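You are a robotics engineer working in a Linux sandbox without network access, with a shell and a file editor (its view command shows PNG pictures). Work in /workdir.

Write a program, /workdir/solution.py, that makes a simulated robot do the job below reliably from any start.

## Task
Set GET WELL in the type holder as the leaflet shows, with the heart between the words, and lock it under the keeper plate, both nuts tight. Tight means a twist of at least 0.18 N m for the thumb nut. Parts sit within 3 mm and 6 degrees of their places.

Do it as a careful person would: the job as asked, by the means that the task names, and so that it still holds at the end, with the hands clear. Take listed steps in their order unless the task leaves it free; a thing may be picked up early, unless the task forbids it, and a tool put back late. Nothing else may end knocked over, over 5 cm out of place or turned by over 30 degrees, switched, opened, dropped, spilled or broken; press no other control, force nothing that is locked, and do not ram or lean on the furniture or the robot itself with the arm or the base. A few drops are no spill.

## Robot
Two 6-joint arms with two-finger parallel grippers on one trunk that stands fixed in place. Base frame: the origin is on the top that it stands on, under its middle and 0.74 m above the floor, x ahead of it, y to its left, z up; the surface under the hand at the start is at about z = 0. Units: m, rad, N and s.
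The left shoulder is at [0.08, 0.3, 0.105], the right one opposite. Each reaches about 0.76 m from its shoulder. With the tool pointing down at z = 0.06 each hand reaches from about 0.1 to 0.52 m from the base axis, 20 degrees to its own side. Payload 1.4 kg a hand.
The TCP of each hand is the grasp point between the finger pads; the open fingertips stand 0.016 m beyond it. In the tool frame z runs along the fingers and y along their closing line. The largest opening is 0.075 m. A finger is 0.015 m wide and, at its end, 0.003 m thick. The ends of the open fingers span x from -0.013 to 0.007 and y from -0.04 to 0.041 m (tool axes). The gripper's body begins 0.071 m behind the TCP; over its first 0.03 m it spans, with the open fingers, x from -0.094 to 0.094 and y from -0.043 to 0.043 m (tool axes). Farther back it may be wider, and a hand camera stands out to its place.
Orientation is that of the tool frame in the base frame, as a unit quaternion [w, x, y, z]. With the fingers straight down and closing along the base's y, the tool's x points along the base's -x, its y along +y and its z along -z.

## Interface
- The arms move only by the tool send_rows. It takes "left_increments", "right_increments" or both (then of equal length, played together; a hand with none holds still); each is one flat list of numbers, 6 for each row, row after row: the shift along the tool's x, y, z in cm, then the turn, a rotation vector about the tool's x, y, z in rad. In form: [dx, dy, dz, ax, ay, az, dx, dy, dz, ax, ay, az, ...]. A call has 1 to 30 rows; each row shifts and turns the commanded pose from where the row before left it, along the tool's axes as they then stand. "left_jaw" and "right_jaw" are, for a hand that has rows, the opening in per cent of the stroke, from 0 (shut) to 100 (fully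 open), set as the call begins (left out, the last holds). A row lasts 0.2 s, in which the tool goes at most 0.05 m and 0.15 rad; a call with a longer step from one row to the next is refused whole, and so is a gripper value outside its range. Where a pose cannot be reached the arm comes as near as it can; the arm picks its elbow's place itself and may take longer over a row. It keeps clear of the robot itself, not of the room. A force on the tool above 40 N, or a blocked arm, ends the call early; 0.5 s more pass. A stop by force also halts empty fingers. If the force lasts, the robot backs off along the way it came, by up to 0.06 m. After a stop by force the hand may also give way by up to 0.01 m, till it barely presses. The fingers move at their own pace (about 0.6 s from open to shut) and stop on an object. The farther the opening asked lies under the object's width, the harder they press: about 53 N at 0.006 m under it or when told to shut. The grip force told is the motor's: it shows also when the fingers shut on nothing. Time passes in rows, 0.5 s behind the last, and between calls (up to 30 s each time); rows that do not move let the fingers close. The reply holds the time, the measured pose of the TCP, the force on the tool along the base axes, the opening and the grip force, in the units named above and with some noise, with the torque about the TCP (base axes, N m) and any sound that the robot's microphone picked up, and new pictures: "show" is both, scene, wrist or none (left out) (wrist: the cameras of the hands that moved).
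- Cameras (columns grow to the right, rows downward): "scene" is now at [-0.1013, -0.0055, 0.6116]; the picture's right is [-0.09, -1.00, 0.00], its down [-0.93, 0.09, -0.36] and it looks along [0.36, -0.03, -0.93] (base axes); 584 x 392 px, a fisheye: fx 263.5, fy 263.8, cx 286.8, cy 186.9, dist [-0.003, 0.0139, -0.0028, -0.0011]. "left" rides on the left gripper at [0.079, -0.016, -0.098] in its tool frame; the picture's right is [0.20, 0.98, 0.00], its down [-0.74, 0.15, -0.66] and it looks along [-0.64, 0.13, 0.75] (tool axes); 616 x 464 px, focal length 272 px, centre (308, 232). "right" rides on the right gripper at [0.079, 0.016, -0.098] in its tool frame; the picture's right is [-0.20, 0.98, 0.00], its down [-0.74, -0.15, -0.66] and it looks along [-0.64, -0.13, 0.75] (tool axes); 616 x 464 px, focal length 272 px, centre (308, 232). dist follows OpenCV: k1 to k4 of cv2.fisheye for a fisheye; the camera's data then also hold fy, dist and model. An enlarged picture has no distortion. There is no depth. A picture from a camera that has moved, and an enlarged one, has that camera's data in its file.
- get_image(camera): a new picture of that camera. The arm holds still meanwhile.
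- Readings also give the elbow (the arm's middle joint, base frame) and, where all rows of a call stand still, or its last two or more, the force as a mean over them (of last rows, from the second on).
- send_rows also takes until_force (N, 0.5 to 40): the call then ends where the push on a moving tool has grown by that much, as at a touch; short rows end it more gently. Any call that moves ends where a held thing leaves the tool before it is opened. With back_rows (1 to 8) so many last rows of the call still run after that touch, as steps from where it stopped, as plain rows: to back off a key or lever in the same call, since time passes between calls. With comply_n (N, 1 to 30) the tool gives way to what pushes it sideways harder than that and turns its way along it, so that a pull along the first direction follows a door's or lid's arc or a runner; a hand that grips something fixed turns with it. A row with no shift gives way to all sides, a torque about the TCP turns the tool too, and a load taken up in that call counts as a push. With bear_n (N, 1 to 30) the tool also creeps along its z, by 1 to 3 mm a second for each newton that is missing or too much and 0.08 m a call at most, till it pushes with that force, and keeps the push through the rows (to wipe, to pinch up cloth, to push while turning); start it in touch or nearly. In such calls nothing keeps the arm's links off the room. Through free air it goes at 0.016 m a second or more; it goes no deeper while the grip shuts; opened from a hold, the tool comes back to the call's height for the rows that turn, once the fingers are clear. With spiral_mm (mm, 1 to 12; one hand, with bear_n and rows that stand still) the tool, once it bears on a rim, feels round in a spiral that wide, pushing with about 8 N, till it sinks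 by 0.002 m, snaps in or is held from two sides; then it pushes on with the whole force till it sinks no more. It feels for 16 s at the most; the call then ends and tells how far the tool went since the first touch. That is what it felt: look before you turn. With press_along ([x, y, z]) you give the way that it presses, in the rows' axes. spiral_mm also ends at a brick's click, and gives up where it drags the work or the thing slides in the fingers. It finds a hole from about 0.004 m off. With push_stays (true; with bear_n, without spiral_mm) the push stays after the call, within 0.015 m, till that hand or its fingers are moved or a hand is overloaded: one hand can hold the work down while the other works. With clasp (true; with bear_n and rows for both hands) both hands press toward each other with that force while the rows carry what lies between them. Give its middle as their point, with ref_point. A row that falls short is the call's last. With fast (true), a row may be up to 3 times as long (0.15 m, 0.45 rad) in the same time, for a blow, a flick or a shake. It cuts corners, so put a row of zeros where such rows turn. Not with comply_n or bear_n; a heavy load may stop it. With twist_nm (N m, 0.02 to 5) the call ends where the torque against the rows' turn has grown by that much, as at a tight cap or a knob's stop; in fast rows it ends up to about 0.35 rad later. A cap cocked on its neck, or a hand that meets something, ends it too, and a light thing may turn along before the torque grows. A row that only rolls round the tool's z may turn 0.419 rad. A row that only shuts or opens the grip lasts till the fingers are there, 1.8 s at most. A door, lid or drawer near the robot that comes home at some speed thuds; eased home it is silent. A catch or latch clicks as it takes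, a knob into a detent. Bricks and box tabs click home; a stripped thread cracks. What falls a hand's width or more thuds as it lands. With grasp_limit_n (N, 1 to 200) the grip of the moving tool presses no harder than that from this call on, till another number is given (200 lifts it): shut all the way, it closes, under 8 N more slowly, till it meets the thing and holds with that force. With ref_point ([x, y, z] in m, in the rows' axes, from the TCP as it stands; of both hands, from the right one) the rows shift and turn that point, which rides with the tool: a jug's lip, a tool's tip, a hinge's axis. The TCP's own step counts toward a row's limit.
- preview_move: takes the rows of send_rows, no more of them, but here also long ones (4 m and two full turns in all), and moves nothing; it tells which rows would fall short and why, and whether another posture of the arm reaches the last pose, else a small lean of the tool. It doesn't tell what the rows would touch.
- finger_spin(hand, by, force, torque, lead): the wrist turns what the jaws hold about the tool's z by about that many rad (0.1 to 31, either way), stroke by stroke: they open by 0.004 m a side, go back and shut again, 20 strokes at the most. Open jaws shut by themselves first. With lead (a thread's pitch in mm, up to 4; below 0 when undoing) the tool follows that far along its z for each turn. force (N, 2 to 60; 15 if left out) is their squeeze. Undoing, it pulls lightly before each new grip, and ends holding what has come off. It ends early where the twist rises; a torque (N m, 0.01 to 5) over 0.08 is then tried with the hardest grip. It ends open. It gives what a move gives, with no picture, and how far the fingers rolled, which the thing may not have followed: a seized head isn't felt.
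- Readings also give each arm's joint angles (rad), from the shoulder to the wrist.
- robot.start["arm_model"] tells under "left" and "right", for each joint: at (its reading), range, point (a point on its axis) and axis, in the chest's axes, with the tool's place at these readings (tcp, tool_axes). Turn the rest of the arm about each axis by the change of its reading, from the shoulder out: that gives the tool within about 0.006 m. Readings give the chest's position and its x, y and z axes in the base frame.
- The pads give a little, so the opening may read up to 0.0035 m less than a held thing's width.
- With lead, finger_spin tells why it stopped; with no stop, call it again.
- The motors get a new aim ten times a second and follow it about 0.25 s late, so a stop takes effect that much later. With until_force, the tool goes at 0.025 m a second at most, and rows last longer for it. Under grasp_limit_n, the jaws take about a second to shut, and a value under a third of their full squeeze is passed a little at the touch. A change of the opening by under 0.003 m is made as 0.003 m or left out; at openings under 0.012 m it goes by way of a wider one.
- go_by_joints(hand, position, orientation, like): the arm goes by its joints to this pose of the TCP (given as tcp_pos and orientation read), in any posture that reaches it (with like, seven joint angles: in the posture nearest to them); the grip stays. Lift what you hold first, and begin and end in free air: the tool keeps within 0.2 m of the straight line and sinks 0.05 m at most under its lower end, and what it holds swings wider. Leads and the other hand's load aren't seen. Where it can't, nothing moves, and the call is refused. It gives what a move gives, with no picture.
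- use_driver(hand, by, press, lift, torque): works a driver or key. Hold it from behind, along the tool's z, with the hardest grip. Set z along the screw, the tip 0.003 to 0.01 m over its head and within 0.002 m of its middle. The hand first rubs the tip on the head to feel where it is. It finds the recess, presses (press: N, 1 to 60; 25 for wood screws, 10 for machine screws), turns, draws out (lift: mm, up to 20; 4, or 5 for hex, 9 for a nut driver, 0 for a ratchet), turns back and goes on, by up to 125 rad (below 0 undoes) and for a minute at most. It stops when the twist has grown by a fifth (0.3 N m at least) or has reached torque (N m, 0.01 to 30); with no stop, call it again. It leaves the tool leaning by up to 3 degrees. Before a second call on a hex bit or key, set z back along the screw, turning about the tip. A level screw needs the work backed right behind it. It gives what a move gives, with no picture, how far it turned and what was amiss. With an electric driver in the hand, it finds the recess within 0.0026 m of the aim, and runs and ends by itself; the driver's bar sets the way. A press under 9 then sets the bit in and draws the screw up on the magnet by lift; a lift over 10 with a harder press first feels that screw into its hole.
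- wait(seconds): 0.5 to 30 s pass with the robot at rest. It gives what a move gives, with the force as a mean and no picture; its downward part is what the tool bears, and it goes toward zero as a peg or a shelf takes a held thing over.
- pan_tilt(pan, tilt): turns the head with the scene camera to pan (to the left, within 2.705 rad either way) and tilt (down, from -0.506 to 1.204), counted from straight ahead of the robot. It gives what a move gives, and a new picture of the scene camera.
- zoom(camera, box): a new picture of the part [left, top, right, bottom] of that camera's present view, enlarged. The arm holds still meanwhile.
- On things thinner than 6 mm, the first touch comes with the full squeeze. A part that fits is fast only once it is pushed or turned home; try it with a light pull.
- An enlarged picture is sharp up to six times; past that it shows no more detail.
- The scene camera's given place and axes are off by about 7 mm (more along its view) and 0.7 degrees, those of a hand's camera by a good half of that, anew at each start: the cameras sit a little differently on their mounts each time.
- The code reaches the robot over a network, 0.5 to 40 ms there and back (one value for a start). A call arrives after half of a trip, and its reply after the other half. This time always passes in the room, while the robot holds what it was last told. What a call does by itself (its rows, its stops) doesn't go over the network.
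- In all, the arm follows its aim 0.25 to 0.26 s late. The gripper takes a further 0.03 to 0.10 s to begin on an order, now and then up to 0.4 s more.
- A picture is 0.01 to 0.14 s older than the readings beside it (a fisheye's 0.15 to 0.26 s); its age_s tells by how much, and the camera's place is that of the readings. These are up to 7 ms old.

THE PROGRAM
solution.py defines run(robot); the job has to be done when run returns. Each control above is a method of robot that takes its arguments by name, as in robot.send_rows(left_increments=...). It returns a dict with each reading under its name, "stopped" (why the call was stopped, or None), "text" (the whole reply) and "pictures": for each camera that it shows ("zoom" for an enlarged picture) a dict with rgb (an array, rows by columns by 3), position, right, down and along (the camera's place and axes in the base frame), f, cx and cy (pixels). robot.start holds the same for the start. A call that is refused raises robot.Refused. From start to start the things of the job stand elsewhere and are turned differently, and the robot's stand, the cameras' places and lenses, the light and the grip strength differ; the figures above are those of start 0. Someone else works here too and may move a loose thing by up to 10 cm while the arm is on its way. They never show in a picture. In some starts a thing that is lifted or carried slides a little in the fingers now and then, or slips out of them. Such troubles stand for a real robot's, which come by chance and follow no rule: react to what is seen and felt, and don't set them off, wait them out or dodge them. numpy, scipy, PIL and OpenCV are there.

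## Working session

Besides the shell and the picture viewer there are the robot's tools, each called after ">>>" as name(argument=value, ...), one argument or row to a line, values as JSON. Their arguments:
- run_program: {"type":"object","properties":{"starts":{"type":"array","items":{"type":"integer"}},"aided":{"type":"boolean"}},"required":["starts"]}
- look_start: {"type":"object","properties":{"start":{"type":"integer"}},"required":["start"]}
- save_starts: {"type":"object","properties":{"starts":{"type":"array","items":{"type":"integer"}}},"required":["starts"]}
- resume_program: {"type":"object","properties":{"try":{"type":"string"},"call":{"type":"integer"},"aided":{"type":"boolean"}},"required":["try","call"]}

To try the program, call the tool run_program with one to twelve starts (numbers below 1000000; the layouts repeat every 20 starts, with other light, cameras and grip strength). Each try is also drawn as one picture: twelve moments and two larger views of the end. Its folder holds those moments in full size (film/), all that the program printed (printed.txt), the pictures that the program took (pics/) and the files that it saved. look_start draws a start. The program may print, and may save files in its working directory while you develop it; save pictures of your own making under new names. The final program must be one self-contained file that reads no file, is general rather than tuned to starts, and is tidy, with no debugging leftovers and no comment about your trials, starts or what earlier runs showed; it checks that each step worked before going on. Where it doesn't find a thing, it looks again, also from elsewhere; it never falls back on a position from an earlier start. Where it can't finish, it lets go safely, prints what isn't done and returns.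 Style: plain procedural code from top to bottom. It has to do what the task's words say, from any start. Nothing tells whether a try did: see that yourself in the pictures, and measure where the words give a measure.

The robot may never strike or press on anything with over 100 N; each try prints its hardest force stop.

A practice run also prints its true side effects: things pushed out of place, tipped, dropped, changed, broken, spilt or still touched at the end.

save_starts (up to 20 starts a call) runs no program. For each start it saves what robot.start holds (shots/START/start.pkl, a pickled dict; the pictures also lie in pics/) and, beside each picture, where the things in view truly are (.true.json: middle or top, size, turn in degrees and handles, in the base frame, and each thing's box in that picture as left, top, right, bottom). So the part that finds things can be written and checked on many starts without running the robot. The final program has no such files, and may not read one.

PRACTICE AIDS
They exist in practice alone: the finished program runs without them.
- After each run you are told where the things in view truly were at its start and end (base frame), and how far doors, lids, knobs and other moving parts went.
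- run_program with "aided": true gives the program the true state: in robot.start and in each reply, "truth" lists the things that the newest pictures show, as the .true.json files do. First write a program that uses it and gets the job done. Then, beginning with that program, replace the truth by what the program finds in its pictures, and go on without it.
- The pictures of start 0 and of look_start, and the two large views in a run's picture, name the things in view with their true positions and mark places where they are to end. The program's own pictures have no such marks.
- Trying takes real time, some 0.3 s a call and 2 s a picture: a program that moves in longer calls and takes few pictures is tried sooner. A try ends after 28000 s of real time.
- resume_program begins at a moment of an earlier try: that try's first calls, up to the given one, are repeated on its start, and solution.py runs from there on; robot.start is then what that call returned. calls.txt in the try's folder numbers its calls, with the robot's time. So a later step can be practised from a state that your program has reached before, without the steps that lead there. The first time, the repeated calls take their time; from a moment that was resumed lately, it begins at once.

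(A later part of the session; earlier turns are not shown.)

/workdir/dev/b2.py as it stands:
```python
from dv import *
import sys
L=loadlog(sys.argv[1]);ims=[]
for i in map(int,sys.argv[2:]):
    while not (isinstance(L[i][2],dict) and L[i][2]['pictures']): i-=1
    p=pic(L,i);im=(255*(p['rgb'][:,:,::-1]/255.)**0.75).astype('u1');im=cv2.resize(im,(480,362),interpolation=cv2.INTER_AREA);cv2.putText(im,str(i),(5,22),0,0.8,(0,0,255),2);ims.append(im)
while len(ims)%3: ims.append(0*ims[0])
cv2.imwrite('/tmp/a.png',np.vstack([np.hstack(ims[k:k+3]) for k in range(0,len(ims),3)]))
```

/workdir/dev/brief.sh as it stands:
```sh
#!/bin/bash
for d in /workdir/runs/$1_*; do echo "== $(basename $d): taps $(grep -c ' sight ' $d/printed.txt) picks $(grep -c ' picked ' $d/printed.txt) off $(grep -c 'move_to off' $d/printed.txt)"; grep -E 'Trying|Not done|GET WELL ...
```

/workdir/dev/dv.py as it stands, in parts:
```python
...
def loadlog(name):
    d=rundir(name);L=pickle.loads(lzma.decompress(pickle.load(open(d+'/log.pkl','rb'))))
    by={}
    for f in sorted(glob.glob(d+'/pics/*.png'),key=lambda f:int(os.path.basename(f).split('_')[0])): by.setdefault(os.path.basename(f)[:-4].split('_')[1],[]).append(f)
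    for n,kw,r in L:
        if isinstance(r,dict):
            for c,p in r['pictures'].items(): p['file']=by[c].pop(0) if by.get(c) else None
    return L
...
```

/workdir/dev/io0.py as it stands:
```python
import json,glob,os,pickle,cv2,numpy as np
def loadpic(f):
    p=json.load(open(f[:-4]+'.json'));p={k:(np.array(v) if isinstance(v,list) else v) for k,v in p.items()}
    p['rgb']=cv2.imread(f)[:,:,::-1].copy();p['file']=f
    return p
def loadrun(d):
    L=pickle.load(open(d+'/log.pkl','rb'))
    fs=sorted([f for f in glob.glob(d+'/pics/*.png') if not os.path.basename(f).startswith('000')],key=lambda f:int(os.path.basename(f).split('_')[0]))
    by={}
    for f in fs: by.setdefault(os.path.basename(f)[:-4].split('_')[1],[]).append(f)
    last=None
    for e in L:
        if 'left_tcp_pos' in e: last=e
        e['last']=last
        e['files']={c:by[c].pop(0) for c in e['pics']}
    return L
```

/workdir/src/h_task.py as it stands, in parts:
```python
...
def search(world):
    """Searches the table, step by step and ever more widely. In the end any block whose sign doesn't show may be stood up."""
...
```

>>> run_program(
  starts=[40,41,43,44,45,47,28,30],
)

```text
start 40: the program ran to its end; ended at 2001 s after 1266 calls; force stops 0; side effects: none; picture: runs/021_start40/film.png
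truly, at the start (base frame, m): type holder middle [0.305, -0.13, 0.026], turned -90.0 degrees; letter g block middle [0.43, 0.073, 0.019], turned 112.0 degrees; letter e block middle [0.486, -0.426, 0.019], turned 27.0 degrees; letter t block middle [0.328, 0.123, 0.019], turned 165.0 degrees; letter w block middle [0.483, -0.345, 0.019], turned -10.0 degrees; letter e block middle [0.208, 0.13, 0.019], turned 97.0 degrees; letter l block middle [0.363, -0.444, 0.019], turned 90.0 degrees; letter l block middle [0.352, 0.226, 0.019], turned -111.0 degrees; keeper plate middle [0.425, -0.13, 0.018], turned -90.0 degrees; thumb nut middle [0.411, 0.157, 0.015], turned -37.0 degrees; thumb nut middle [0.395, -0.4, 0.015], turned -90.0 degrees; letter c block middle [0.32, -0.33, 0.019], turned -83.0 degrees; gingham middle [0.298, 0.414, 0.024], its own corners [[0.328, 0.511, 0.003], [0.226, 0.451, 0.001], [0.268, 0.474, 0.027], [0.417, 0.331, 0.001]], 22% lying open; plate rest middle [0.425, -0.13, 0.011], turned -90.0 degrees; project board middle [0.475, -0.13, 0.003], turned -90.0 degrees; letter f block middle [0.32, 0.07, 0.019], turned -90.0 degrees
truly, at the end (base frame, m): type holder middle [0.305, -0.13, 0.026], turned -91.0 degrees; letter g block middle [0.306, -0.061, 0.029], turned -90.0 degrees; letter e block middle [0.305, -0.159, 0.029], turned -90.0 degrees; letter t block middle [0.306, -0.1, 0.029], turned -91.0 degrees; heart block middle [0.306, -0.12, 0.029], turned -91.0 degrees; letter w block middle [0.305, -0.14, 0.029], turned -91.0 degrees; letter e block middle [0.306, -0.081, 0.029], turned -91.0 degrees; letter l block middle [0.305, -0.179, 0.029], turned -90.0 degrees; letter l block middle [0.305, -0.199, 0.029], turned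 -90.0 degrees; keeper plate middle [0.306, -0.13, 0.031], turned -91.0 degrees; thumb nut middle [0.306, -0.026, 0.043], turned 88.0 degrees; thumb nut middle [0.304, -0.234, 0.043], turned -97.0 degrees; gingham middle [0.298, 0.414, 0.024], its own corners [[0.328, 0.511, 0.003], [0.226, 0.451, 0.001], [0.268, 0.474, 0.027], [0.417, 0.331, 0.001]], 22% lying open; letter c block middle [0.32, -0.33, 0.019], turned -83.0 degrees

start 41: the program ran to its end; ended at 1522 s after 1027 calls; force stops 0; side effects: none; picture: runs/021_start41/film.png
truly, at the start (base frame, m): type holder middle [0.299, -0.138, 0.026], turned -94.0 degrees; letter g block middle [0.279, 0.192, 0.019], turned 57.0 degrees; letter e block middle [0.383, -0.474, 0.019], turned 2.0 degrees; letter t block middle [0.356, 0.19, 0.019], turned 147.0 degrees; heart block middle [0.237, -0.496, 0.019], turned -90.0 degrees; letter w block middle [0.484, -0.154, 0.019], turned 26.0 degrees; letter e block middle [0.449, 0.114, 0.019], turned 170.0 degrees; letter l block middle [0.443, -0.408, 0.019], turned 130.0 degrees; letter l block middle [0.206, 0.164, 0.019], turned 105.0 degrees; keeper plate middle [0.418, -0.145, 0.018], turned -94.0 degrees; thumb nut middle [0.405, 0.126, 0.015], turned -94.0 degrees; thumb nut middle [0.372, -0.413, 0.015], turned -94.0 degrees; letter c block middle [0.301, -0.338, 0.019], turned -87.0 degrees; gingham middle [0.298, 0.414, 0.024], its own corners [[0.328, 0.511, 0.003], [0.226, 0.451, 0.001], [0.268, 0.474, 0.027], [0.417, 0.331, 0.001]], 22% lying open; plate rest middle [0.418, -0.145, 0.011], turned -94.0 degrees; project board middle [0.468, -0.148, 0.003], turned -94.0 degrees
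truly, at the end (base frame, m): type holder middle [0.298, -0.137, 0.026], turned -94.0 degrees; letter g block middle [0.302, -0.068, 0.029], turned -93.0 degrees; letter e block middle [0.302, -0.088, 0.029], turned -93.0 degrees; letter t block middle [0.3, -0.107, 0.029], turned -93.0 degrees; letter w block middle [0.297, -0.147, 0.029], turned -94.0 degrees; letter e block middle [0.296, -0.166, 0.029], turned -93.0 degrees; letter l block middle [0.295, -0.186, 0.029], turned -94.0 degrees; letter l block middle [0.294, -0.205, 0.029], turned -94.0 degrees; keeper plate middle [0.298, -0.137, 0.031], turned -93.0 degrees; thumb nut middle [0.305, -0.033, 0.043], turned -16.0 degrees; thumb nut middle [0.292, -0.241, 0.043], turned -72.0 degrees; gingham middle [0.298, 0.414, 0.024], its own corners [[0.328, 0.511, 0.003], [0.226, 0.451, 0.001], [0.268, 0.474, 0.027], [0.417, 0.331, 0.001]], 22% lying open; letter c block middle [0.301, -0.338, 0.019], turned -87.0 degrees

start 43: the program ran to its end; ended at 1641 s after 1048 calls; force stops 0; side effects: none; picture: runs/021_start43/film.png
truly, at the start (base frame, m): type holder middle [0.305, -0.13, 0.026], turned -90.0 degrees; letter g block middle [0.457, 0.071, 0.019], turned -130.0 degrees; letter e block middle [0.162, -0.464, 0.013], turned -8.0 degrees; letter t block middle [0.423, 0.211, 0.019], turned -117.0 degrees; letter w block middle [0.473, -0.32, 0.019], turned -117.0 degrees; letter e block middle [0.363, 0.093, 0.019], turned -1.0 degrees; letter l block middle [0.471, -0.393, 0.019], turned 176.0 degrees; letter l block middle [0.242, 0.057, 0.019], turned -67.0 degrees; keeper plate middle [0.425, -0.13, 0.018], turned -90.0 degrees; thumb nut middle [0.395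, 0.14, 0.015], turned -90.0 degrees; thumb nut middle [0.395, -0.4, 0.015], turned -90.0 degrees; letter c block middle [0.32, -0.33, 0.019], turned -83.0 degrees; gingham middle [0.298, 0.414, 0.024], its own corners [[0.328, 0.511, 0.003], [0.226, 0.451, 0.001], [0.268, 0.474, 0.027], [0.417, 0.331, 0.001]], 22% lying open; plate rest middle [0.425, -0.13, 0.011], turned -90.0 degrees; project board middle [0.475, -0.13, 0.003], turned -90.0 degrees; letter f block middle [0.32, 0.07, 0.019], turned -90.0 degrees
truly, at the end (base frame, m): type holder middle [0.305, -0.13, 0.026], turned -90.0 degrees; letter g block middle [0.305, -0.061, 0.029], turned -90.0 degrees; letter e block middle [0.305, -0.159, 0.029], turned -90.0 degrees; letter t block middle [0.305, -0.1, 0.029], turned -90.0 degrees; heart block middle [0.305, -0.12, 0.029], turned -90.0 degrees; letter w block middle [0.305, -0.14, 0.029], turned -90.0 degrees; letter e block middle [0.305, -0.081, 0.029], turned -90.0 degrees; letter l block middle [0.305, -0.198, 0.029], turned -91.0 degrees; letter l block middle [0.305, -0.179, 0.029], turned -90.0 degrees; keeper plate middle [0.305, -0.13, 0.031], turned -90.0 degrees; thumb nut middle [0.265, 0.069, 0.015], turned -119.0 degrees; thumb nut middle [0.395, -0.4, 0.015], turned -90.0 degrees; gingham middle [0.298, 0.414, 0.024], its own corners [[0.328, 0.511, 0.003], [0.226, 0.451, 0.001], [0.268, 0.474, 0.027], [0.417, 0.331, 0.001]], 22% lying open; letter c block middle [0.32, -0.33, 0.019], turned -83.0 degrees

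start 44: the program ran to its end; ended at 1365 s after 899 calls; force stops 0; side effects: none; picture: runs/021_start44/film.png
truly, at the start (base frame, m): type holder middle [0.305, -0.13, 0.026], turned -90.0 degrees; letter g block middle [0.369, 0.229, 0.019], turned 49.0 degrees; letter e block middle [0.469, -0.409, 0.019], turned 58.0 degrees; letter t block middle [0.411, 0.083, 0.019], turned 51.0 degrees; letter w block middle [0.412, -0.286, 0.019], turned -171.0 degrees; letter e block middle [0.474, 0.19, 0.019], turned -179.0 degrees; letter l block middle [0.502, 0.084, 0.019], turned 16.0 degrees; keeper plate middle [0.425, -0.13, 0.018], turned -90.0 degrees; thumb nut middle [0.395, 0.14, 0.015], turned -90.0 degrees; thumb nut middle [0.399, -0.389, 0.015], turned 39.0 degrees; letter c block middle [0.32, -0.33, 0.019], turned -83.0 degrees; gingham middle [0.298, 0.414, 0.024], its own corners [[0.328, 0.511, 0.003], [0.226, 0.451, 0.001], [0.268, 0.474, 0.027], [0.417, 0.331, 0.001]], 22% lying open; plate rest middle [0.425, -0.13, 0.011], turned -90.0 degrees; project board middle [0.475, -0.13, 0.003], turned -90.0 degrees; letter f block middle [0.32, 0.07, 0.019], turned -90.0 degrees; leaflet middle [0.656, -0.13, 0.139], turned -90.0 degrees
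truly, at the end (base frame, m): type holder middle [0.305, -0.13, 0.026], turned -90.0 degrees; letter g block middle [0.304, -0.061, 0.029], turned -90.0 degrees; letter e block middle [0.304, -0.16, 0.029], turned -90.0 degrees; letter t block middle [0.305, -0.1, 0.029], turned -90.0 degrees; heart block middle [0.304, -0.12, 0.029], turned -90.0 degrees; letter w block middle [0.304, -0.139, 0.029], turned -90.0 degrees; letter e block middle [0.305, -0.081, 0.029], turned -90.0 degrees; letter l block middle [0.304, -0.198, 0.029], turned -90.0 degrees; letter l block middle [0.304, -0.179, 0.029], turned -90.0 degrees; keeper plate middle [0.304, -0.13, 0.031], turned -90.0 degrees; thumb nut middle [0.305, -0.026, 0.043], turned -40.0 degrees; thumb nut middle [0.305, -0.234, 0.043], turned 32.0 degrees; gingham middle [0.298, 0.414, 0.024], its own corners [[0.328, 0.511, 0.003], [0.226, 0.451, 0.001], [0.268, 0.474, 0.027], [0.417, 0.331, 0.001]], 22% lying open; letter c block middle [0.32, -0.33, 0.019], turned -83.0 degrees

start 45: the program ran to its end; ended at 1355 s after 861 calls; force stops 0; side effects: none; picture: runs/021_start45/film.png
truly, at the start (base frame, m): type holder middle [0.305, -0.23, 0.026], turned -90.0 degrees; letter g block middle [0.24, 0.096, 0.019], turned 101.0 degrees; letter e block middle [0.226, -0.513, 0.019], turned 111.0 degrees; letter t block middle [0.452, 0.106, 0.019], turned 155.0 degrees; heart block middle [0.454, -0.537, 0.019], turned -58.0 degrees; letter w block middle [0.413, -0.374, 0.019], turned 73.0 degrees; letter e block middle [0.323, -0.064, 0.019], turned 58.0 degrees; letter l block middle [0.354, -0.571, 0.019], turned 159.0 degrees; letter l block middle [0.252, -0.032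, 0.019], turned 118.0 degrees; keeper plate middle [0.425, -0.23, 0.018], turned -90.0 degrees; thumb nut middle [0.395, 0.04, 0.015], turned -90.0 degrees; thumb nut middle [0.395, -0.5, 0.015], turned -90.0 degrees; plate rest middle [0.425, -0.23, 0.011], turned -90.0 degrees; gingham middle [0.298, 0.314, 0.024], its own corners [[0.328, 0.411, 0.003], [0.226, 0.351, 0.001], [0.268, 0.374, 0.027], [0.417, 0.231, 0.001]], 22% lying open; project board middle [0.475, -0.23, 0.003], turned -90.0 degrees; letter c block middle [0.32, -0.43, 0.019], turned -83.0 degrees
truly, at the end (base frame, m): type holder middle [0.305, -0.23, 0.026], turned -90.0 degrees; letter g block middle [0.305, -0.161, 0.029], turned -90.0 degrees; letter e block middle [0.304, -0.259, 0.029], turned -90.0 degrees; letter t block middle [0.304, -0.2, 0.029], turned -90.0 degrees; heart block middle [0.304, -0.22, 0.029], turned -90.0 degrees; letter w block middle [0.304, -0.239, 0.029], turned -90.0 degrees; letter e block middle [0.305, -0.18, 0.029], turned -90.0 degrees; letter l block middle [0.305, -0.298, 0.029], turned -90.0 degrees; letter l block middle [0.305, -0.278, 0.029], turned -90.0 degrees; keeper plate middle [0.304, -0.229, 0.031], turned -90.0 degrees; thumb nut middle [0.305, -0.126, 0.043], turned -139.0 degrees; thumb nut middle [0.305, -0.334, 0.043], turned -90.0 degrees; letter c block middle [0.32, -0.43, 0.019], turned -83.0 degrees; gingham middle [0.298, 0.314, 0.024], its own corners [[0.328, 0.411, 0.003], [0.226, 0.351, 0.001], [0.268, 0.374, 0.027], [0.417, 0.231, 0.001]], 22% lying open; plate rest middle [0.425, -0.23, 0.011], turned -90.0 degrees; project board middle [0.475, -0.23, 0.003], turned -90.0 degrees

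start 47: the program ran to its end; ended at 1302 s after 849 calls; force stops 0; side effects: none; picture: runs/021_start47/film.png
truly, at the start (base frame, m): type holder middle [0.302, -0.135, 0.026], turned -91.0 degrees; letter g block middle [0.196, 0.183, 0.019], turned -62.0 degrees; letter e block middle [0.351, -0.498, 0.019], turned -171.0 degrees; letter t block middle [0.251, 0.181, 0.019], turned -80.0 degrees; heart block middle [0.467, -0.42, 0.019], turned -83.0 degrees; letter w block middle [0.502, -0.348, 0.019], turned -86.0 degrees; letter e block middle [0.224, 0.079, 0.019], turned 58.0 degrees; letter l block middle [0.317, 0.214, 0.019], turned 150.0 degrees; keeper plate middle [0.422, -0.136, 0.018], turned -91.0 degrees; thumb nut middle [0.376, 0.151, 0.015], turned 41.0 degrees; thumb nut middle [0.38, -0.39, 0.015], turned -47.0 degrees; letter c block middle [0.314, -0.335, 0.019], turned -84.0 degrees; gingham middle [0.298, 0.414, 0.024], its own corners [[0.328, 0.511, 0.003], [0.226, 0.451, 0.001], [0.268, 0.474, 0.027], [0.417, 0.331, 0.001]], 22% lying open; plate rest middle [0.422, -0.136, 0.011], turned -91.0 degrees; project board middle [0.472, -0.137, 0.003], turned -91.0 degrees; letter f block middle [0.32, 0.065, 0.019], turned -91.0 degrees
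truly, at the end (base frame, m): type holder middle [0.302, -0.135, 0.026], turned -91.0 degrees; letter g block middle [0.303, -0.066, 0.029], turned -91.0 degrees; letter e block middle [0.301, -0.164, 0.029], turned -91.0 degrees; letter t block middle [0.302, -0.105, 0.029], turned -91.0 degrees; heart block middle [0.302, -0.124, 0.029], turned -91.0 degrees; letter w block middle [0.302, -0.144, 0.029], turned -91.0 degrees; letter e block middle [0.303, -0.086, 0.029], turned -91.0 degrees; letter l block middle [0.301, -0.184, 0.029], turned -91.0 degrees; letter l block middle [0.301, -0.203, 0.029], turned -91.0 degrees; keeper plate middle [0.302, -0.134, 0.031], turned -91.0 degrees; thumb nut middle [0.304, -0.031, 0.043], turned 78.0 degrees; thumb nut middle [0.3, -0.239, 0.043], turned -55.0 degrees; gingham middle [0.298, 0.414, 0.024], its own corners [[0.328, 0.511, 0.003], [0.226, 0.451, 0.001], [0.268, 0.474, 0.027], [0.417, 0.331, 0.001]], 22% lying open; letter c block middle [0.314, -0.335, 0.019], turned -84.0 degrees

start 28: the program ran to its end; ended at 1825 s after 1247 calls; force stops 0; side effects: none; picture: runs/021_start28/film.png
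truly, at the start (base frame, m): type holder middle [0.309, -0.176, 0.026], turned -97.0 degrees; letter g block middle [0.194, 0.214, 0.019], turned 112.0 degrees; letter e block middle [0.358, -0.463, 0.019], turned -79.0 degrees; letter t block middle [0.143, 0.051, 0.013], turned -54.0 degrees; letter w block middle [0.5, -0.338, 0.019], turned -147.0 degrees; letter e block middle [0.168, 0.142, 0.008], turned -30.0 degrees; letter l block middle [0.324, 0.023, 0.019], turned -86.0 degrees; keeper plate middle [0.425, -0.13, 0.018], turned -90.0 degrees; thumb nut middle [0.395, 0.14, 0.015], turned -90.0 degrees; thumb nut middle [0.395, -0.4, 0.015], turned -90.0 degrees; letter c block middle [0.32, -0.33, 0.019], turned -83.0 degrees; gingham middle [0.298, 0.414, 0.024], its own corners [[0.328, 0.511, 0.003], [0.226, 0.451, 0.001], [0.268, 0.474, 0.027], [0.417, 0.331, 0.001]], 22% lying open; plate rest middle [0.425, -0.13, 0.011], turned -90.0 degrees; project board middle [0.475, -0.13, 0.003], turned -90.0 degrees; letter f block middle [0.32, 0.07, 0.019], turned -90.0 degrees; leaflet middle [0.656, -0.13, 0.139], turned -90.0 degrees
truly, at the end (base frame, m): type holder middle [0.309, -0.176, 0.026], turned -97.0 degrees; letter g block middle [0.316, -0.108, 0.029], turned -97.0 degrees; letter e block middle [0.305, -0.205, 0.029], turned -97.0 degrees; letter t block middle [0.312, -0.147, 0.029], turned -97.0 degrees; heart block middle [0.31, -0.166, 0.029], turned -97.0 degrees; letter w block middle [0.307, -0.185, 0.029], turned -97.0 degrees; letter e block middle [0.314, -0.127, 0.029], turned -97.0 degrees; letter l block middle [0.303, -0.224, 0.029], turned -97.0 degrees; letter l block middle [0.301, -0.244, 0.029], turned -97.0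 degrees; keeper plate middle [0.308, -0.175, 0.031], turned -97.0 degrees; thumb nut middle [0.321, -0.072, 0.043], turned -19.0 degrees; thumb nut middle [0.297, -0.279, 0.043], turned -28.0 degrees; gingham middle [0.298, 0.414, 0.024], its own corners [[0.328, 0.511, 0.003], [0.226, 0.451, 0.001], [0.268, 0.474, 0.027], [0.417, 0.331, 0.001]], 22% lying open; letter c block middle [0.321, -0.329, 0.019], turned -83.0 degrees

start 30: the program ran to its end; ended at 1928 s after 1179 calls; force stops 0; side effects: none; picture: runs/021_start30/film.png
truly, at the start (base frame, m): type holder middle [0.236, -0.177, 0.026], turned -82.0 degrees; letter g block middle [0.166, 0.108, 0.019], turned -9.0 degrees; letter e block middle [0.283, -0.428, 0.019], turned -84.0 degrees; letter t block middle [0.124, 0.146, 0.017], turned -71.0 degrees; letter w block middle [0.469, -0.13, 0.019], turned 120.0 degrees; letter e block middle [0.413, 0.184, 0.019], turned 46.0 degrees; letter l block middle [0.343, -0.469, 0.019], turned 159.0 degrees; letter l block middle [0.312, 0.187, 0.019], turned -64.0 degrees; keeper plate middle [0.373, -0.141, 0.018], turned -89.0 degrees; thumb nut middle [0.337, 0.128, 0.015], turned -89.0 degrees; thumb nut middle [0.349, -0.411, 0.015], turned -89.0 degrees; letter c block middle [0.273, -0.343, 0.019], turned -82.0 degrees; plate rest middle [0.373, -0.141, 0.011], turned -89.0 degrees; project board middle [0.423, -0.14, 0.003], turned -89.0 degrees; gingham middle [0.248, 0.414, 0.024], its own corners [[0.278, 0.511, 0.003], [0.176, 0.451, 0.001], [0.218, 0.474, 0.027], [0.367, 0.331, 0.001]], 22% lying open; leaflet middle [0.604, -0.136, 0.139], turned -89.0 degrees
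truly, at the end (base frame, m): type holder middle [0.236, -0.177, 0.026], turned -82.0 degrees; letter g block middle [0.226, -0.109, 0.029], turned -82.0 degrees; letter e block middle [0.23, -0.128, 0.029], turned -82.0 degrees; letter t block middle [0.232, -0.148, 0.029], turned -83.0 degrees; heart block middle [0.234, -0.167, 0.029], turned -83.0 degrees; letter w block middle [0.237, -0.186, 0.029], turned -82.0 degrees; letter e block middle [0.24, -0.206, 0.029], turned -83.0 degrees; letter l block middle [0.242, -0.225, 0.029], turned -83.0 degrees; letter l block middle [0.245, -0.244, 0.029], turned -82.0 degrees; keeper plate middle [0.236, -0.177, 0.031], turned -82.0 degrees; thumb nut middle [0.222, -0.074, 0.043], turned -58.0 degrees; thumb nut middle [0.25, -0.28, 0.043], turned -70.0 degrees; gingham middle [0.248, 0.414, 0.024], its own corners [[0.278, 0.511, 0.003], [0.176, 0.451, 0.001], [0.218, 0.474, 0.027], [0.367, 0.331, 0.001]], 22% lying open; letter c block middle [0.273, -0.343, 0.019], turned -82.0 degrees; plate rest middle [0.373, -0.141, 0.011], turned -89.0 degrees
```

```bash
cd /workdir; cp -r src dev/src_021; dev/brief.sh 021 200 12
```

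```text
== 021_start28: taps 54 picks 23 off 7
      1 Trying the G in pocket 1 again, as the right arm stopped: stopped in row 5 (right hand): the held thing left the tool; the commanded pose is now the measured one.
      1 Trying the G in pocket 1 again, as something is in the way of the right hand.
      1 Trying the G in pocket 1 again, as the block is no longer under the hand.
      1 Trying the E in pocket 2 again, as the block does not go home.
      1 Trying the heart in pocket 4 again, as the right arm stopped: stopped in row 5 (right hand): the held thing left the tool; the commanded pose is now the measured one.
      1 Trying the W in pocket 5 again, as the right arm stopped: stopped in row 5 (right hand): the held thing left the tool; the commanded pose is now the measured one.
      1 Trying the E in pocket 6 again, as the right arm stopped: stopped in row 10 (right hand): the held thing left the tool; the commanded pose is now the measured one.
      1 Trying the E in pocket 6 again, as the right arm stopped: stopped in row 17 (right hand): the held thing left the tool; the commanded pose is now the measured one.
      1 Trying the E in pocket 6 again, as the right arm stopped: stopped in row 7 (right hand): the held thing left the tool; the commanded pose is now the measured one.
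      1 [783]  found False nut:None (317.4 -212.0 11.5 yaw 94.5 tilt 64.5) s 0.93 m 1.52 0.00
      1 [787]  found False nut:None (317.4 -212.0 11.5 yaw 94.5 tilt 64.5) s 0.93 m 1.52 0.00
      1 [792]  found False nut:None (317.4 -212.0 11.5 yaw 94.5 tilt 64.5) s 0.93 m 1.52 0.00
[1012] True 5 h -1.3 0.36, 0.42;[1229] True 5 h -0.6 0.36, 0.39;[1242] True 3 h -0.9 0.38, 0.44;
== 021_start30: taps 38 picks 18 off 3
      1 [401]  found False block:E (402.9 187.8 7.1 yaw 46.7 tilt 0.3) s 0.80 m 2.17 0.91
      1 [406]  found False block:E (402.9 187.8 7.1 yaw 46.7 tilt 0.3) s 0.80 m 2.17 0.91
      1 Trying the left nut again, as something is in the way of the right hand.
      1 Trying the left nut again, as the right arm stopped: stopped in row 16 (right hand): the held thing left the tool; the commanded pose is now the measured one.
      1 Trying the right nut again, as the right arm stopped: stopped in row 9 (right hand): the held thing left the tool; the commanded pose is now the measured one.
      1 GET WELL is set, with the heart between the words, and both nuts are tight.
      1 calls 1180 cpu 147
[991]   tight True 2 h -0.1 [0.39, 0.42];[1163] True 5 h -0.6 0.35, 0.41;[1174]   tight True 2 h -1.0 [0.36, 0.45];
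== 021_start40: taps 36 picks 22 off 7
      1 Trying the heart in pocket 4 again, as the right arm stopped: stopped in row 10 (right hand): the held thing left the tool; the commanded pose is now the measured one.
      1 Trying the heart in pocket 4 again, as the right arm stopped: stopped in row 5 (right hand): the held thing left the tool; the commanded pose is now the measured one.
      5 Trying the heart in pocket 4 again, as something lies on the spot that seemed free.
      1 Trying the W in pocket 5 again, as the right arm stopped: stopped in row 5 (right hand): the held thing left the tool; the commanded pose is now the measured one.
      1 Trying the W in pocket 5 again, as something lies on the spot that seemed free.
      1 Trying the L in pocket 7 again, as the right arm stopped: stopped in row 5 (right hand): the held thing left the tool; the commanded pose is now the measured one.
      1 [650]  found False block:L (352.6 220.2 3.3 yaw -111.1 tilt 0.2) s 0.86 m 2.22 0.97
      1 [658]  found False block:L (352.6 220.2 3.3 yaw -111.1 tilt 0.2) s 0.86 m 2.22 0.97
      1 [662]  found False block:L (352.6 220.2 3.3 yaw -111.1 tilt 0.2) s 0.86 m 2.22 0.97
      1 [667]  found False block:L (352.6 220.2 3.3 yaw -111.1 tilt 0.2) s 0.86 m 2.22 0.97
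      1 Trying the left nut again, as the right arm stopped: stopped in row 2 (right hand): the held thing left the tool; the commanded pose is now the measured one.
      1 Trying the left nut again, as something is in the way of the right hand.
[1111]   tight True 2 h -0.1 [0.36, 0.44];[1251] True 13 h -0.1 0.4, 0.42;[1261]   tight True 2 h -0.3 [0.33, 0.47];
== 021_start41: taps 36 picks 19 off 4
      1 [120]  found False block:E (458.2 111.5 3.6 yaw 170.5 tilt 0.2) s 0.88 m 2.20 0.95
      1 [126]  found False block:E (458.2 111.5 3.6 yaw 170.5 tilt 0.2) s 0.88 m 2.20 0.95
      1 [130]  found False block:E (458.2 111.5 3.6 yaw 170.5 tilt 0.2) s 0.88 m 2.20 0.95
      1 [135]  found False block:E (458.2 111.5 3.6 yaw 170.5 tilt 0.2) s 0.88 m 2.20 0.95
      1 Trying the E in pocket 6 again, as something is in the way of the right hand.
      3 Trying the left nut again, as something is in the way of the right hand.
      1 Trying the left nut again, as the nut is no longer under the hand.
      1 Trying the left nut again, as the right arm stopped: stopped in row 12 (right hand): the held thing left the tool; the commanded pose is now the measured one.
      1 Trying the right nut again, as the right arm stopped: stopped in row 7 (right hand): the held thing left the tool; the commanded pose is now the measured one.
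      1 GET WELL is set, with the heart between the words, and both nuts are tight.
      1 calls 1028 cpu 115
[862] True 6 h -0.4 0.35, 0.45;[1012] True 4 h 0.0 0.37, 0.41;[1022] True 3 h -0.3 0.37, 0.44;
== 021_start43: taps 34 picks 19 off 3
      1 Trying the T in pocket 3 again, as the fingers have missed their hold.
     18 Trying the left nut again, as the type holder is not where it was.
      1 Not done: the left nut, the right nut; the left nut takes too many tries.
      1 calls 1049 cpu 319

== 021_start44: taps 41 picks 17 off 5
      1 Trying the L in pocket 8 again, as the right arm stopped: out of reach.
      1 Trying the L in pocket 8 again, as the right arm stopped: stopped in row 9 (right hand): the arm was blocked (arm near the robot's body); the commanded pose is now the measured one.
      1 Trying the right nut again, as the right arm stopped: stopped in row 16 (right hand): the held thing left the tool; the commanded pose is now the measured one.
      1 GET WELL is set, with the heart between the words, and both nuts are tight.
      1 calls 900 cpu 109
[723] True 5 h 0.1 0.33, 0.42;[884] True 8 h -0.0 0.36, 0.4;[894]   tight True 2 h -0.7 [0.35, 0.46];
== 021_start45: taps 40 picks 13 off 3
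      1 Trying the G in pocket 1 again, as the left arm stopped: out of reach.
      1 Trying the T in pocket 3 again, as the block is no longer under the hand.
      1 Trying the left nut again, as the right arm stopped: stopped in row 2 (right hand): the held thing left the tool; the commanded pose is now the measured one.
      1 Trying the left nut again, as the right arm stopped: stopped in row 16 (right hand): the held thing left the tool; the commanded pose is now the measured one.
      1 Trying the left nut again, as the right arm stopped: stopped in row 17 (right hand): the held thing left the tool; the commanded pose is now the measured one.
      1 Trying the left nut again, as the right arm stopped: stopped in row 7 (right hand): the held thing left the tool; the commanded pose is now the measured one.
      3 Trying the left nut again, as the right arm stopped: stopped in row 17 (right hand): the held thing left the tool; the commanded pose is now the measured one.
      1 Trying the right nut again, as the right arm stopped: stopped in row 2 (right hand): the held thing left the tool; the commanded pose is now the measured one.
      1 GET WELL is set, with the heart between the words, and both nuts are tight.
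      1 calls 862 cpu 90
[691] True 3 h -0.2 0.36, 0.4;[846] True 3 h -0.4 0.4, 0.4;[856]   tight True 2 h -0.6 [0.41, 0.43];
== 021_start47: taps 43 picks 14 off 4
      1 Trying the T in pocket 3 again, as the block is no longer under the hand.
      1 [212]  found False block:T (256.3 179.8 6.0 yaw -80.2 tilt 0.2) s 0.84 m 2.25 0.92
      1 [222]  found False block:T (256.3 179.8 6.0 yaw -80.2 tilt 0.2) s 0.84 m 2.25 0.92
      1 [226]  found False block:T (256.3 179.8 6.0 yaw -80.2 tilt 0.2) s 0.84 m 2.25 0.92
      1 [231]  found False block:T (256.3 179.8 6.0 yaw -80.2 tilt 0.2) s 0.84 m 2.25 0.92
      1 [407]  found False block:L (322.6 213.2 5.7 yaw 150.3 tilt 0.2) s 0.77 m 2.17 0.96
      1 GET WELL is set, with the heart between the words, and both nuts are tight.
      1 calls 850 cpu 89
[698] True 6 h -0.1 0.39, 0.42;[833] True 6 h -0.2 0.37, 0.4;[844] True 3 h -0.5 0.43, 0.47;
```

```bash
cd /workdir; cat > dev/seg.sh <<'E'
#!/bin/bash
# seg.sh RUN from to [width]
grep -v '^$' /workdir/runs/$1/printed.txt | awk -v a=$2 -v b=$3 '/^\[[0-9]+\]/{n=substr($1,2)+0} n>=a&&n<=b' | cut -c1-${4:-200}
E
chmod +x dev/seg.sh; n=$(grep -v '^$' runs/021_start43/printed.txt | grep -B1 -m1 'not where it was' | head -1 | tr -d '[' | cut -d']' -f1); echo $n; dev/seg.sh 021_start43 $((n-30)) $((n+50)); cd dev; python - <<'E'
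from dv import *
import re,collections
for d in sorted(glob.glob('/workdir/runs/02[01]_*')):
    L=loadlog(os.path.basename(d));c=collections.Counter()
    for i,(n,kw,r) in enumerate(L):
        if isinstance(r,dict):
            for l in r['text'].split('\n'):
                if re.search('sound|heard|thud|crack|click',l): c[re.sub(r'[0-9.]+','#',l)]+=1
    print(d[-11:],dict(c))
E
```

```text
563
[534]   sight [ -2.8  -1.4 -40.8  -2.8  -0.3 -41.8] max 3.2 held off [ 0.   0.1 -0.2] [-0.6 -0.  -0. ] (311.1 -128.7 23.2 yaw -89.8 tilt 0.4) ?0.79 ?0.79 p0.88 F [-0.1, 0.0, -1.1]
[536]   sight [ -0.4  -2.8 -18.   -0.3  -1.  -18.2] max 2.9 held off [ 0.2  0.1 -0.5] [-0.5  0.1 -0.1] (311.1 -129.1 23.6 yaw -89.7 tilt 0.3) ?0.83 p0.87 F [-0.2, 0.7, -0.8]
[538]   sight [  1.3   0.6 -15.1   1.3  -0.5 -14.2] max 1.4 held off [ 0.2  0.  -0.5] [-0.7  0.1 -0. ] (311.0 -129.0 23.6 yaw -89.7 tilt 0.1) ?0.83 p0.86 F [0.9, -0.5, 1.8]
[540]   sight [  0.1   0.2 -13.1   0.1  -0.4 -12.8] max 0.4 held off [ 0.2 -0.1 -0.6] [-1.   0.1 -0. ] (311.0 -129.0 23.5 yaw -89.7 tilt 0.0) ?0.82 p0.85 F [0.5, -0.4, 0.6]
[542]   sight [ 0.4  0.6  0.4  0.4 -0.7  0.3] max 0.8 held off [ 0.2 -0.1 -0.5] [-1.  0.  0.] (311.1 -128.9 23.3 yaw -89.8 tilt 0.1) ?0.80 p0.91 F [0.0, -0.1, 1.1]
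[545]  sits True plate:None [ 0.   0.  -0.3  0.1  0.2  0.4] ?0.49 ?0.48 p0.95
[548] grip nut:None (377.6 136.8 6.0 yaw -150.0 tilt 0.2) left w 28 set lean 0 play 7.0 calls 3
[552]   about nut 0.00/1.69 [378 137  18]!
[552]  found True nut:None (377.8 136.8 5.8 yaw -150.0 tilt 0.1) s 0.72 m 1.69 0.00
[563]  picked 11 gap 27.2 held off [-0.5 -0.1  0.4] [ 0.1 -0.3 -0. ] True n0.79 n0.60 n0.80
Trying the left nut again, as the type holder is not where it was.
[565] freed None
[580] holder (312.1 -129.1 23.0 yaw -89.9 tilt 0.1) 2
[580] survey holder 0.00/0.00 [ 312 -129   23]! | nut 0.00/1.81 [ 403 -398   18]! | C 0.95/2.29 [ 327 -329   18]! | F 0.91/2.26 [326  71  18]! | nut 0.00/1.69 [309 -24  79]!T | nut/t90 0.00/1.47 [ 360
[580] shift [ 8.55  4.94 -0.  ]
Trying the left nut again, as the type holder is not where it was.
[585] freed None
[600] holder (311.7 -128.8 22.9 yaw -89.9 tilt 0.1) 2
[600] survey holder 0.00/0.00 [ 312 -129   23]! | nut 0.00/1.81 [ 403 -398   18]! | C 0.95/2.29 [ 327 -329   18]! | F 0.91/2.26 [326  71  18]! | nut 0.00/1.69 [306 -26  77]!T | nut/t90 0.00/1.47 [ 360
[600] shift [ 8.23  5.22 -0.  ]
Trying the left nut again, as the type holder is not where it was.
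[604] freed None
020_start22 {}
020_start26 {}
020_start28 {}
020_start30 {}
021_start28 {}
021_start30 {}
021_start40 {}
021_start41 {}
021_start43 {}
021_start44 {}
021_start45 {}
021_start47 {}
```

```bash
cd /workdir/dev; python b2.py 021_start43 544 545 565 585 604 623; python - <<'E'
from dv import *
L=loadlog('021_start43');print(L[566][0],L[565][0],L[564][0]);print(L[564][2]['text'])
L=loadlog('021_start28')
for i,(n,kw,r) in enumerate(L):
    if isinstance(r,dict) and r.get('stopped') and 'left the tool' in r['stopped']: print(i,[k for k in r if not k.startswith(('left','right'))],r['text'][:200],'...',r['text'][-350:]);break
E
```

```text
send_rows get_image send_rows
time: 705.7
left_tcp_pos: [0.3232, -0.0358, 0.0962]
left_orientation: [0.024, -0.246, 0.969, -0.031]
left_force: [-0.6, 0.9, -0.4]
left_mean force: [-1.63, 1.09, -0.49]
left_ft_torque: [0.01, 0.0, 0.0]
left_finger_gap: 0.0272
left_gripper_force: 54.4
left_joint angles: [0.812, 0.585, 0.0, 1.178, 1.3, 1.583, 1.307]
left_elbow: [0.1741, 0.1799, 0.3249]
right_tcp_pos: [0.1316, -0.4931, 0.1611]
right_orientation: [-0.011, 0.555, 0.832, 0.003]
right_force: [0.1, -0.2, -0.1]
right_mean force: [-0.19, 0.64, -0.18]
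right_ft_torque: [-0.04, 0.0, 0.03]
right_finger_gap: 0.05
right_gripper_force: 0.1
right_joint angles: [-1.204, -0.059, 0.0, 1.744, 1.478, 1.578, -0.026]
right_elbow: [0.062, -0.3041, 0.3689]
left joints allow a turn about the tool's z of: [3.491, -0.698]
chest position: [0.0001, -0.0001, 0.1049]
chest axes: [[1.0, 0.0, 0.0], [0.0, 1.0, 0.0], [0.0, 0.0, 1.0]]
head pan, tilt: [0.0, 1.1]
66 ['stopped', 'text', 'time', 'chest position', 'chest axes', 'head pan, tilt', 'stopped in row 5 (right hand)', 'pictures'] time: 111.0
left_tcp_pos: [0.1433, 0.4878, 0.1627]
left_orientation: [-0.004, -0.605, 0.796, -0.014]
left_force: [-0.4, -0.3, -0.9]
left_mean force: [-0.08, -0.52, -0.03]
left_ft_torque: [-0.01, 0.02, ... 243, -0.646]
right_elbow: [0.1361, -0.0811, 0.262]
right joints allow a turn about the tool's z of: [2.793, -1.396]
chest position: [-0.0001, -0.0, 0.1051]
chest axes: [[1.0, 0.0, 0.0], [0.0, 1.0, 0.0], [0.0, 0.0, 1.0]]
head pan, tilt: [0.0, 1.1]
stopped in row 5 (right hand): the held thing left the tool; the commanded pose is now the measured one
```

View /tmp/a.png

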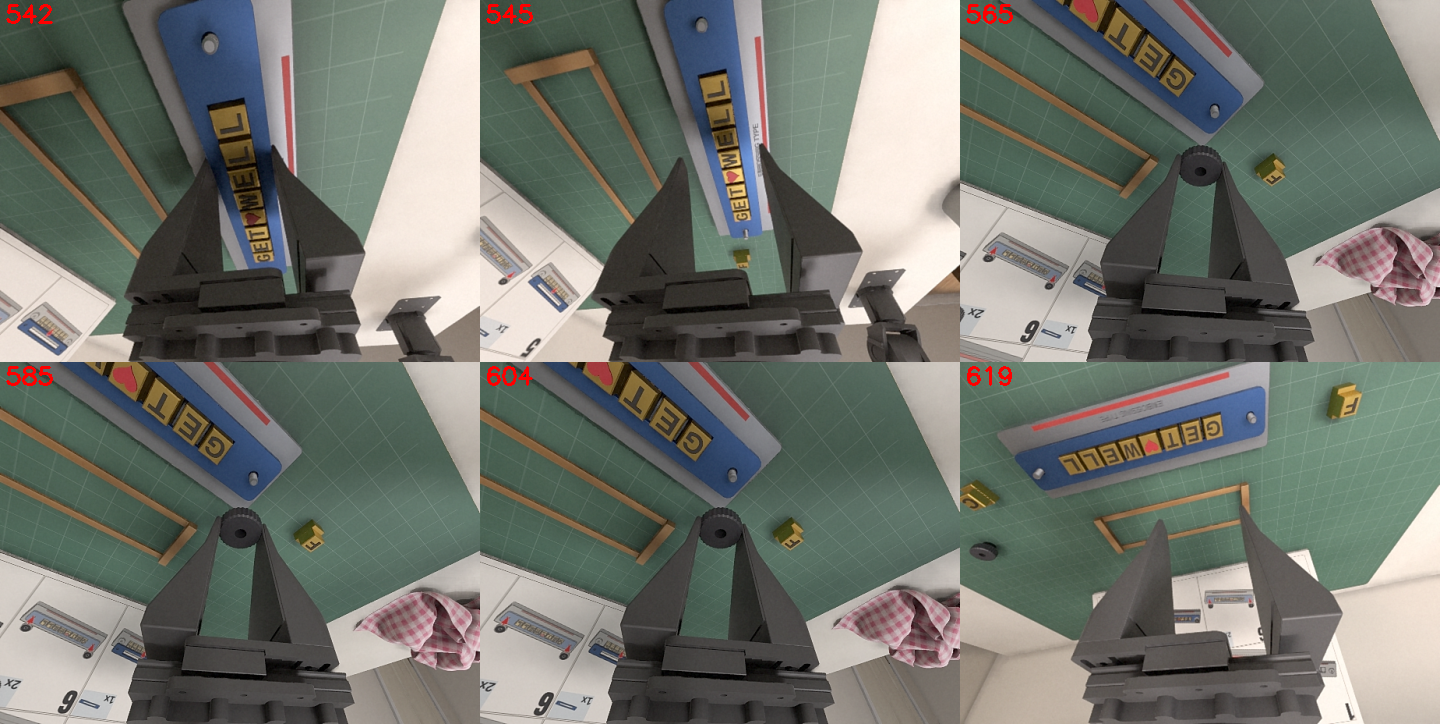

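```bash
cd /workdir; grep -h calibrated runs/021_start43/printed.txt; n=$(grep -v '^$' runs/021_start45/printed.txt | grep -B1 -m1 'left nut again' | head -1 | tr -d '[' | cut -d']' -f1); dev/seg.sh 021_start45 $((n-12)) $((n+150)) 150; cd dev; cat > c3.py <<'E'
from dv import *
run,h,a,b=sys.argv[1],sys.argv[2],int(sys.argv[3]),int(sys.argv[4])
L=loadlog(run)
for j in range(a,b+1):
    r=L[j][2]
    if isinstance(r,dict) and 'time' in r: print(j,L[j][0][:4],len(L[j][1].get(h+'_increments',[]))//6,{k:v for k,v in L[j][1].items() if 'incr' not in k and L[j][0]=='send_rows'},np.delete(r[h+'_joint angles'],2),(1000*np.array(r[h+'_tcp_pos'])).round(1),r[h+'_finger_gap'],r[h+'_gripper_force'],r[h+'_force'],r[h+'_ft_torque'],(r.get('stopped') or '')[:70],[l for l in r['text'].split('\n') if 'out of reach' in l] or '')
    else: print(j,L[j][0],r['text'][:200] if L[j][0]=='preview_move' else '')
E
```

```text
[18] calibrated left [  0.    -3.85  22.28  51.88 -11.5   -6.14] [ 83.4  -18.48 -99.96] grid (1.6 -5.9 0.0 yaw -0.4 tilt 0.0) 7
[35] calibrated right [  0.    -3.99   5.31 -25.7   -0.66 -19.02] [ 78.21  16.49 -99.88] grid (0.7 -29.7 0.0 yaw 0.2 tilt 0.0) 7
[590]  sits True nut:None [ 0.1 -0.2 -0.7  1.  -0.2  0. ] ?0.60 ?0.45 n0.73
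[594]   turn False h 0.5 T [0.05, -0.1, 0.01] gf 12.2 roll -1.74
[599]  sits True nut:None [ 0.2 -0.2 -0.5  0.9 -0.3  0. ] ?0.60 ?0.47 n0.77
Trying the left nut again, as the right arm stopped: stopped in row 2 (right hand): the held thing left the tool; the commanded pose is now the measur
[606] freed None
[609]  sits True nut:None [ 0.1 -0.2 -0.2  0.8  0.5  0. ] ?0.70 ?0.66 n0.79
Trying the left nut again, as the right arm stopped: stopped in row 16 (right hand): the held thing left the tool; the commanded pose is now the measu
[616] freed None
[619]  sits True nut:None [ 0.1 -0.1  0.   0.8  0.7 -0. ] ?0.50 ?0.31 n0.76
Trying the left nut again, as the right arm stopped: stopped in row 17 (right hand): the held thing left the tool; the commanded pose is now the measu
[625] freed None
[628]  sits True nut:None [ 0.1 -0.1 -0.1  0.9  0.8 -0. ] ?0.51 ?0.34 n0.78
Trying the left nut again, as the right arm stopped: stopped in row 7 (right hand): the held thing left the tool; the commanded pose is now the measur
[635] freed None
[639]  sits True nut:None [ 0.1 -0.1  0.   1.   1.  -0. ] ?0.51 ?0.33 n0.77
Trying the left nut again, as the right arm stopped: stopped in row 17 (right hand): the held thing left the tool; the commanded pose is now the measu
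[645] freed None
[648]  sits True nut:None [ 0.2 -0.1  0.2  1.   0.9 -0. ] ?0.49 ?0.33 n0.77
Trying the left nut again, as the right arm stopped: stopped in row 17 (right hand): the held thing left the tool; the commanded pose is now the measu
[655] freed None
[658]  sits True nut:None [ 0.1 -0.2 -0.2  0.8  1.  -0. ] ?0.52 ?0.33 n0.79
Trying the left nut again, as the right arm stopped: stopped in row 17 (right hand): the held thing left the tool; the commanded pose is now the measu
[665] freed None
[668]  sits True nut:None [ 0.1 -0.1  0.1  1.1  0.8 -0. ] ?0.52 ?0.35 n0.78
[673]   turn False h -0.3 T [0.03, -0.04, 0.15] gf 14.0 roll -1.72
[678]  sits True nut:None [-0.  -0.1 -0.   1.   0.5 -0. ] ?0.59 ?0.43 n0.70
[681]   turn True h -0.3 T [-0.03, -0.05, -0.06] gf 12.4 roll -0.13
[686]  sits True nut:None [ 0.1 -0.1  0.1  1.   0.1 -0. ] ?0.59 ?0.45 n0.69
[691]   tight True 3 h -0.2 [0.35, 0.36, 0.4]
[694] grip nut:None (384.3 -503.3 5.8 yaw -120.0 tilt 0.2) right w 28 set lean 0 play 7.0 calls 1
[697]   about nut 0.00/1.65 [ 385 -503   18]!
[697]  found True nut:None (384.5 -503.2 5.8 yaw -120.0 tilt 0.2) s 0.67 m 1.65 0.00
[718]  picked 21 gap 26.8 held off [-0.1  0.1 -0.9] [ 0.3  0.  -0. ] True n0.74 n0.74 n0.74
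[721]   sight [ -2.6   0.9 -32.7] max 2.6 held off [ 0.   0.2 -1.1] [ 0.  0. -0.] (297.1 -232.5 22.7 yaw -90.6 tilt 0.4) ?0.52 ?0.82 n0.77 F [1.4, -0.
[724]   sight [ 0.7  0.1 -8.8] max 0.9 held off [ 0.   0.1 -1.1] [ 0.1  0.2 -0. ] (297.1 -232.4 22.6 yaw -90.6 tilt 0.5) ?0.82 ?0.80 n0.77 F [0.2, 0.2
[727]   sight [ 0.3 -0.1 -0.2] max 0.4 held off [ 0.1  0.2 -1.3] [0.1 0.4 0. ] (296.8 -232.6 23.7 yaw -90.6 tilt 0.6) ?0.83 ?0.78 n0.79 F [-0.2, 0.0, 
[729]   turn False h 5.0 T [-0.14, -0.04, 0.04] gf 54.3 roll -1.74
[733]  sits True nut:None [ 0.2  0.  -0.1  0.2  0.8 -0. ] ?0.37 ?0.26 n0.79
[737]  sits True nut:None [-0.1 -0.1  0.   0.2  0.1 -0. ] ?0.86 ?0.73 n0.72
[743]   turn False h 5.0 T [-0.05, -0.05, 0.06] gf 13.2 roll -1.74
[748]  sits True nut:None [-0.2 -0.1 -0.8  0.3  0.2 -0. ] ?0.85 ?0.71 n0.72
```

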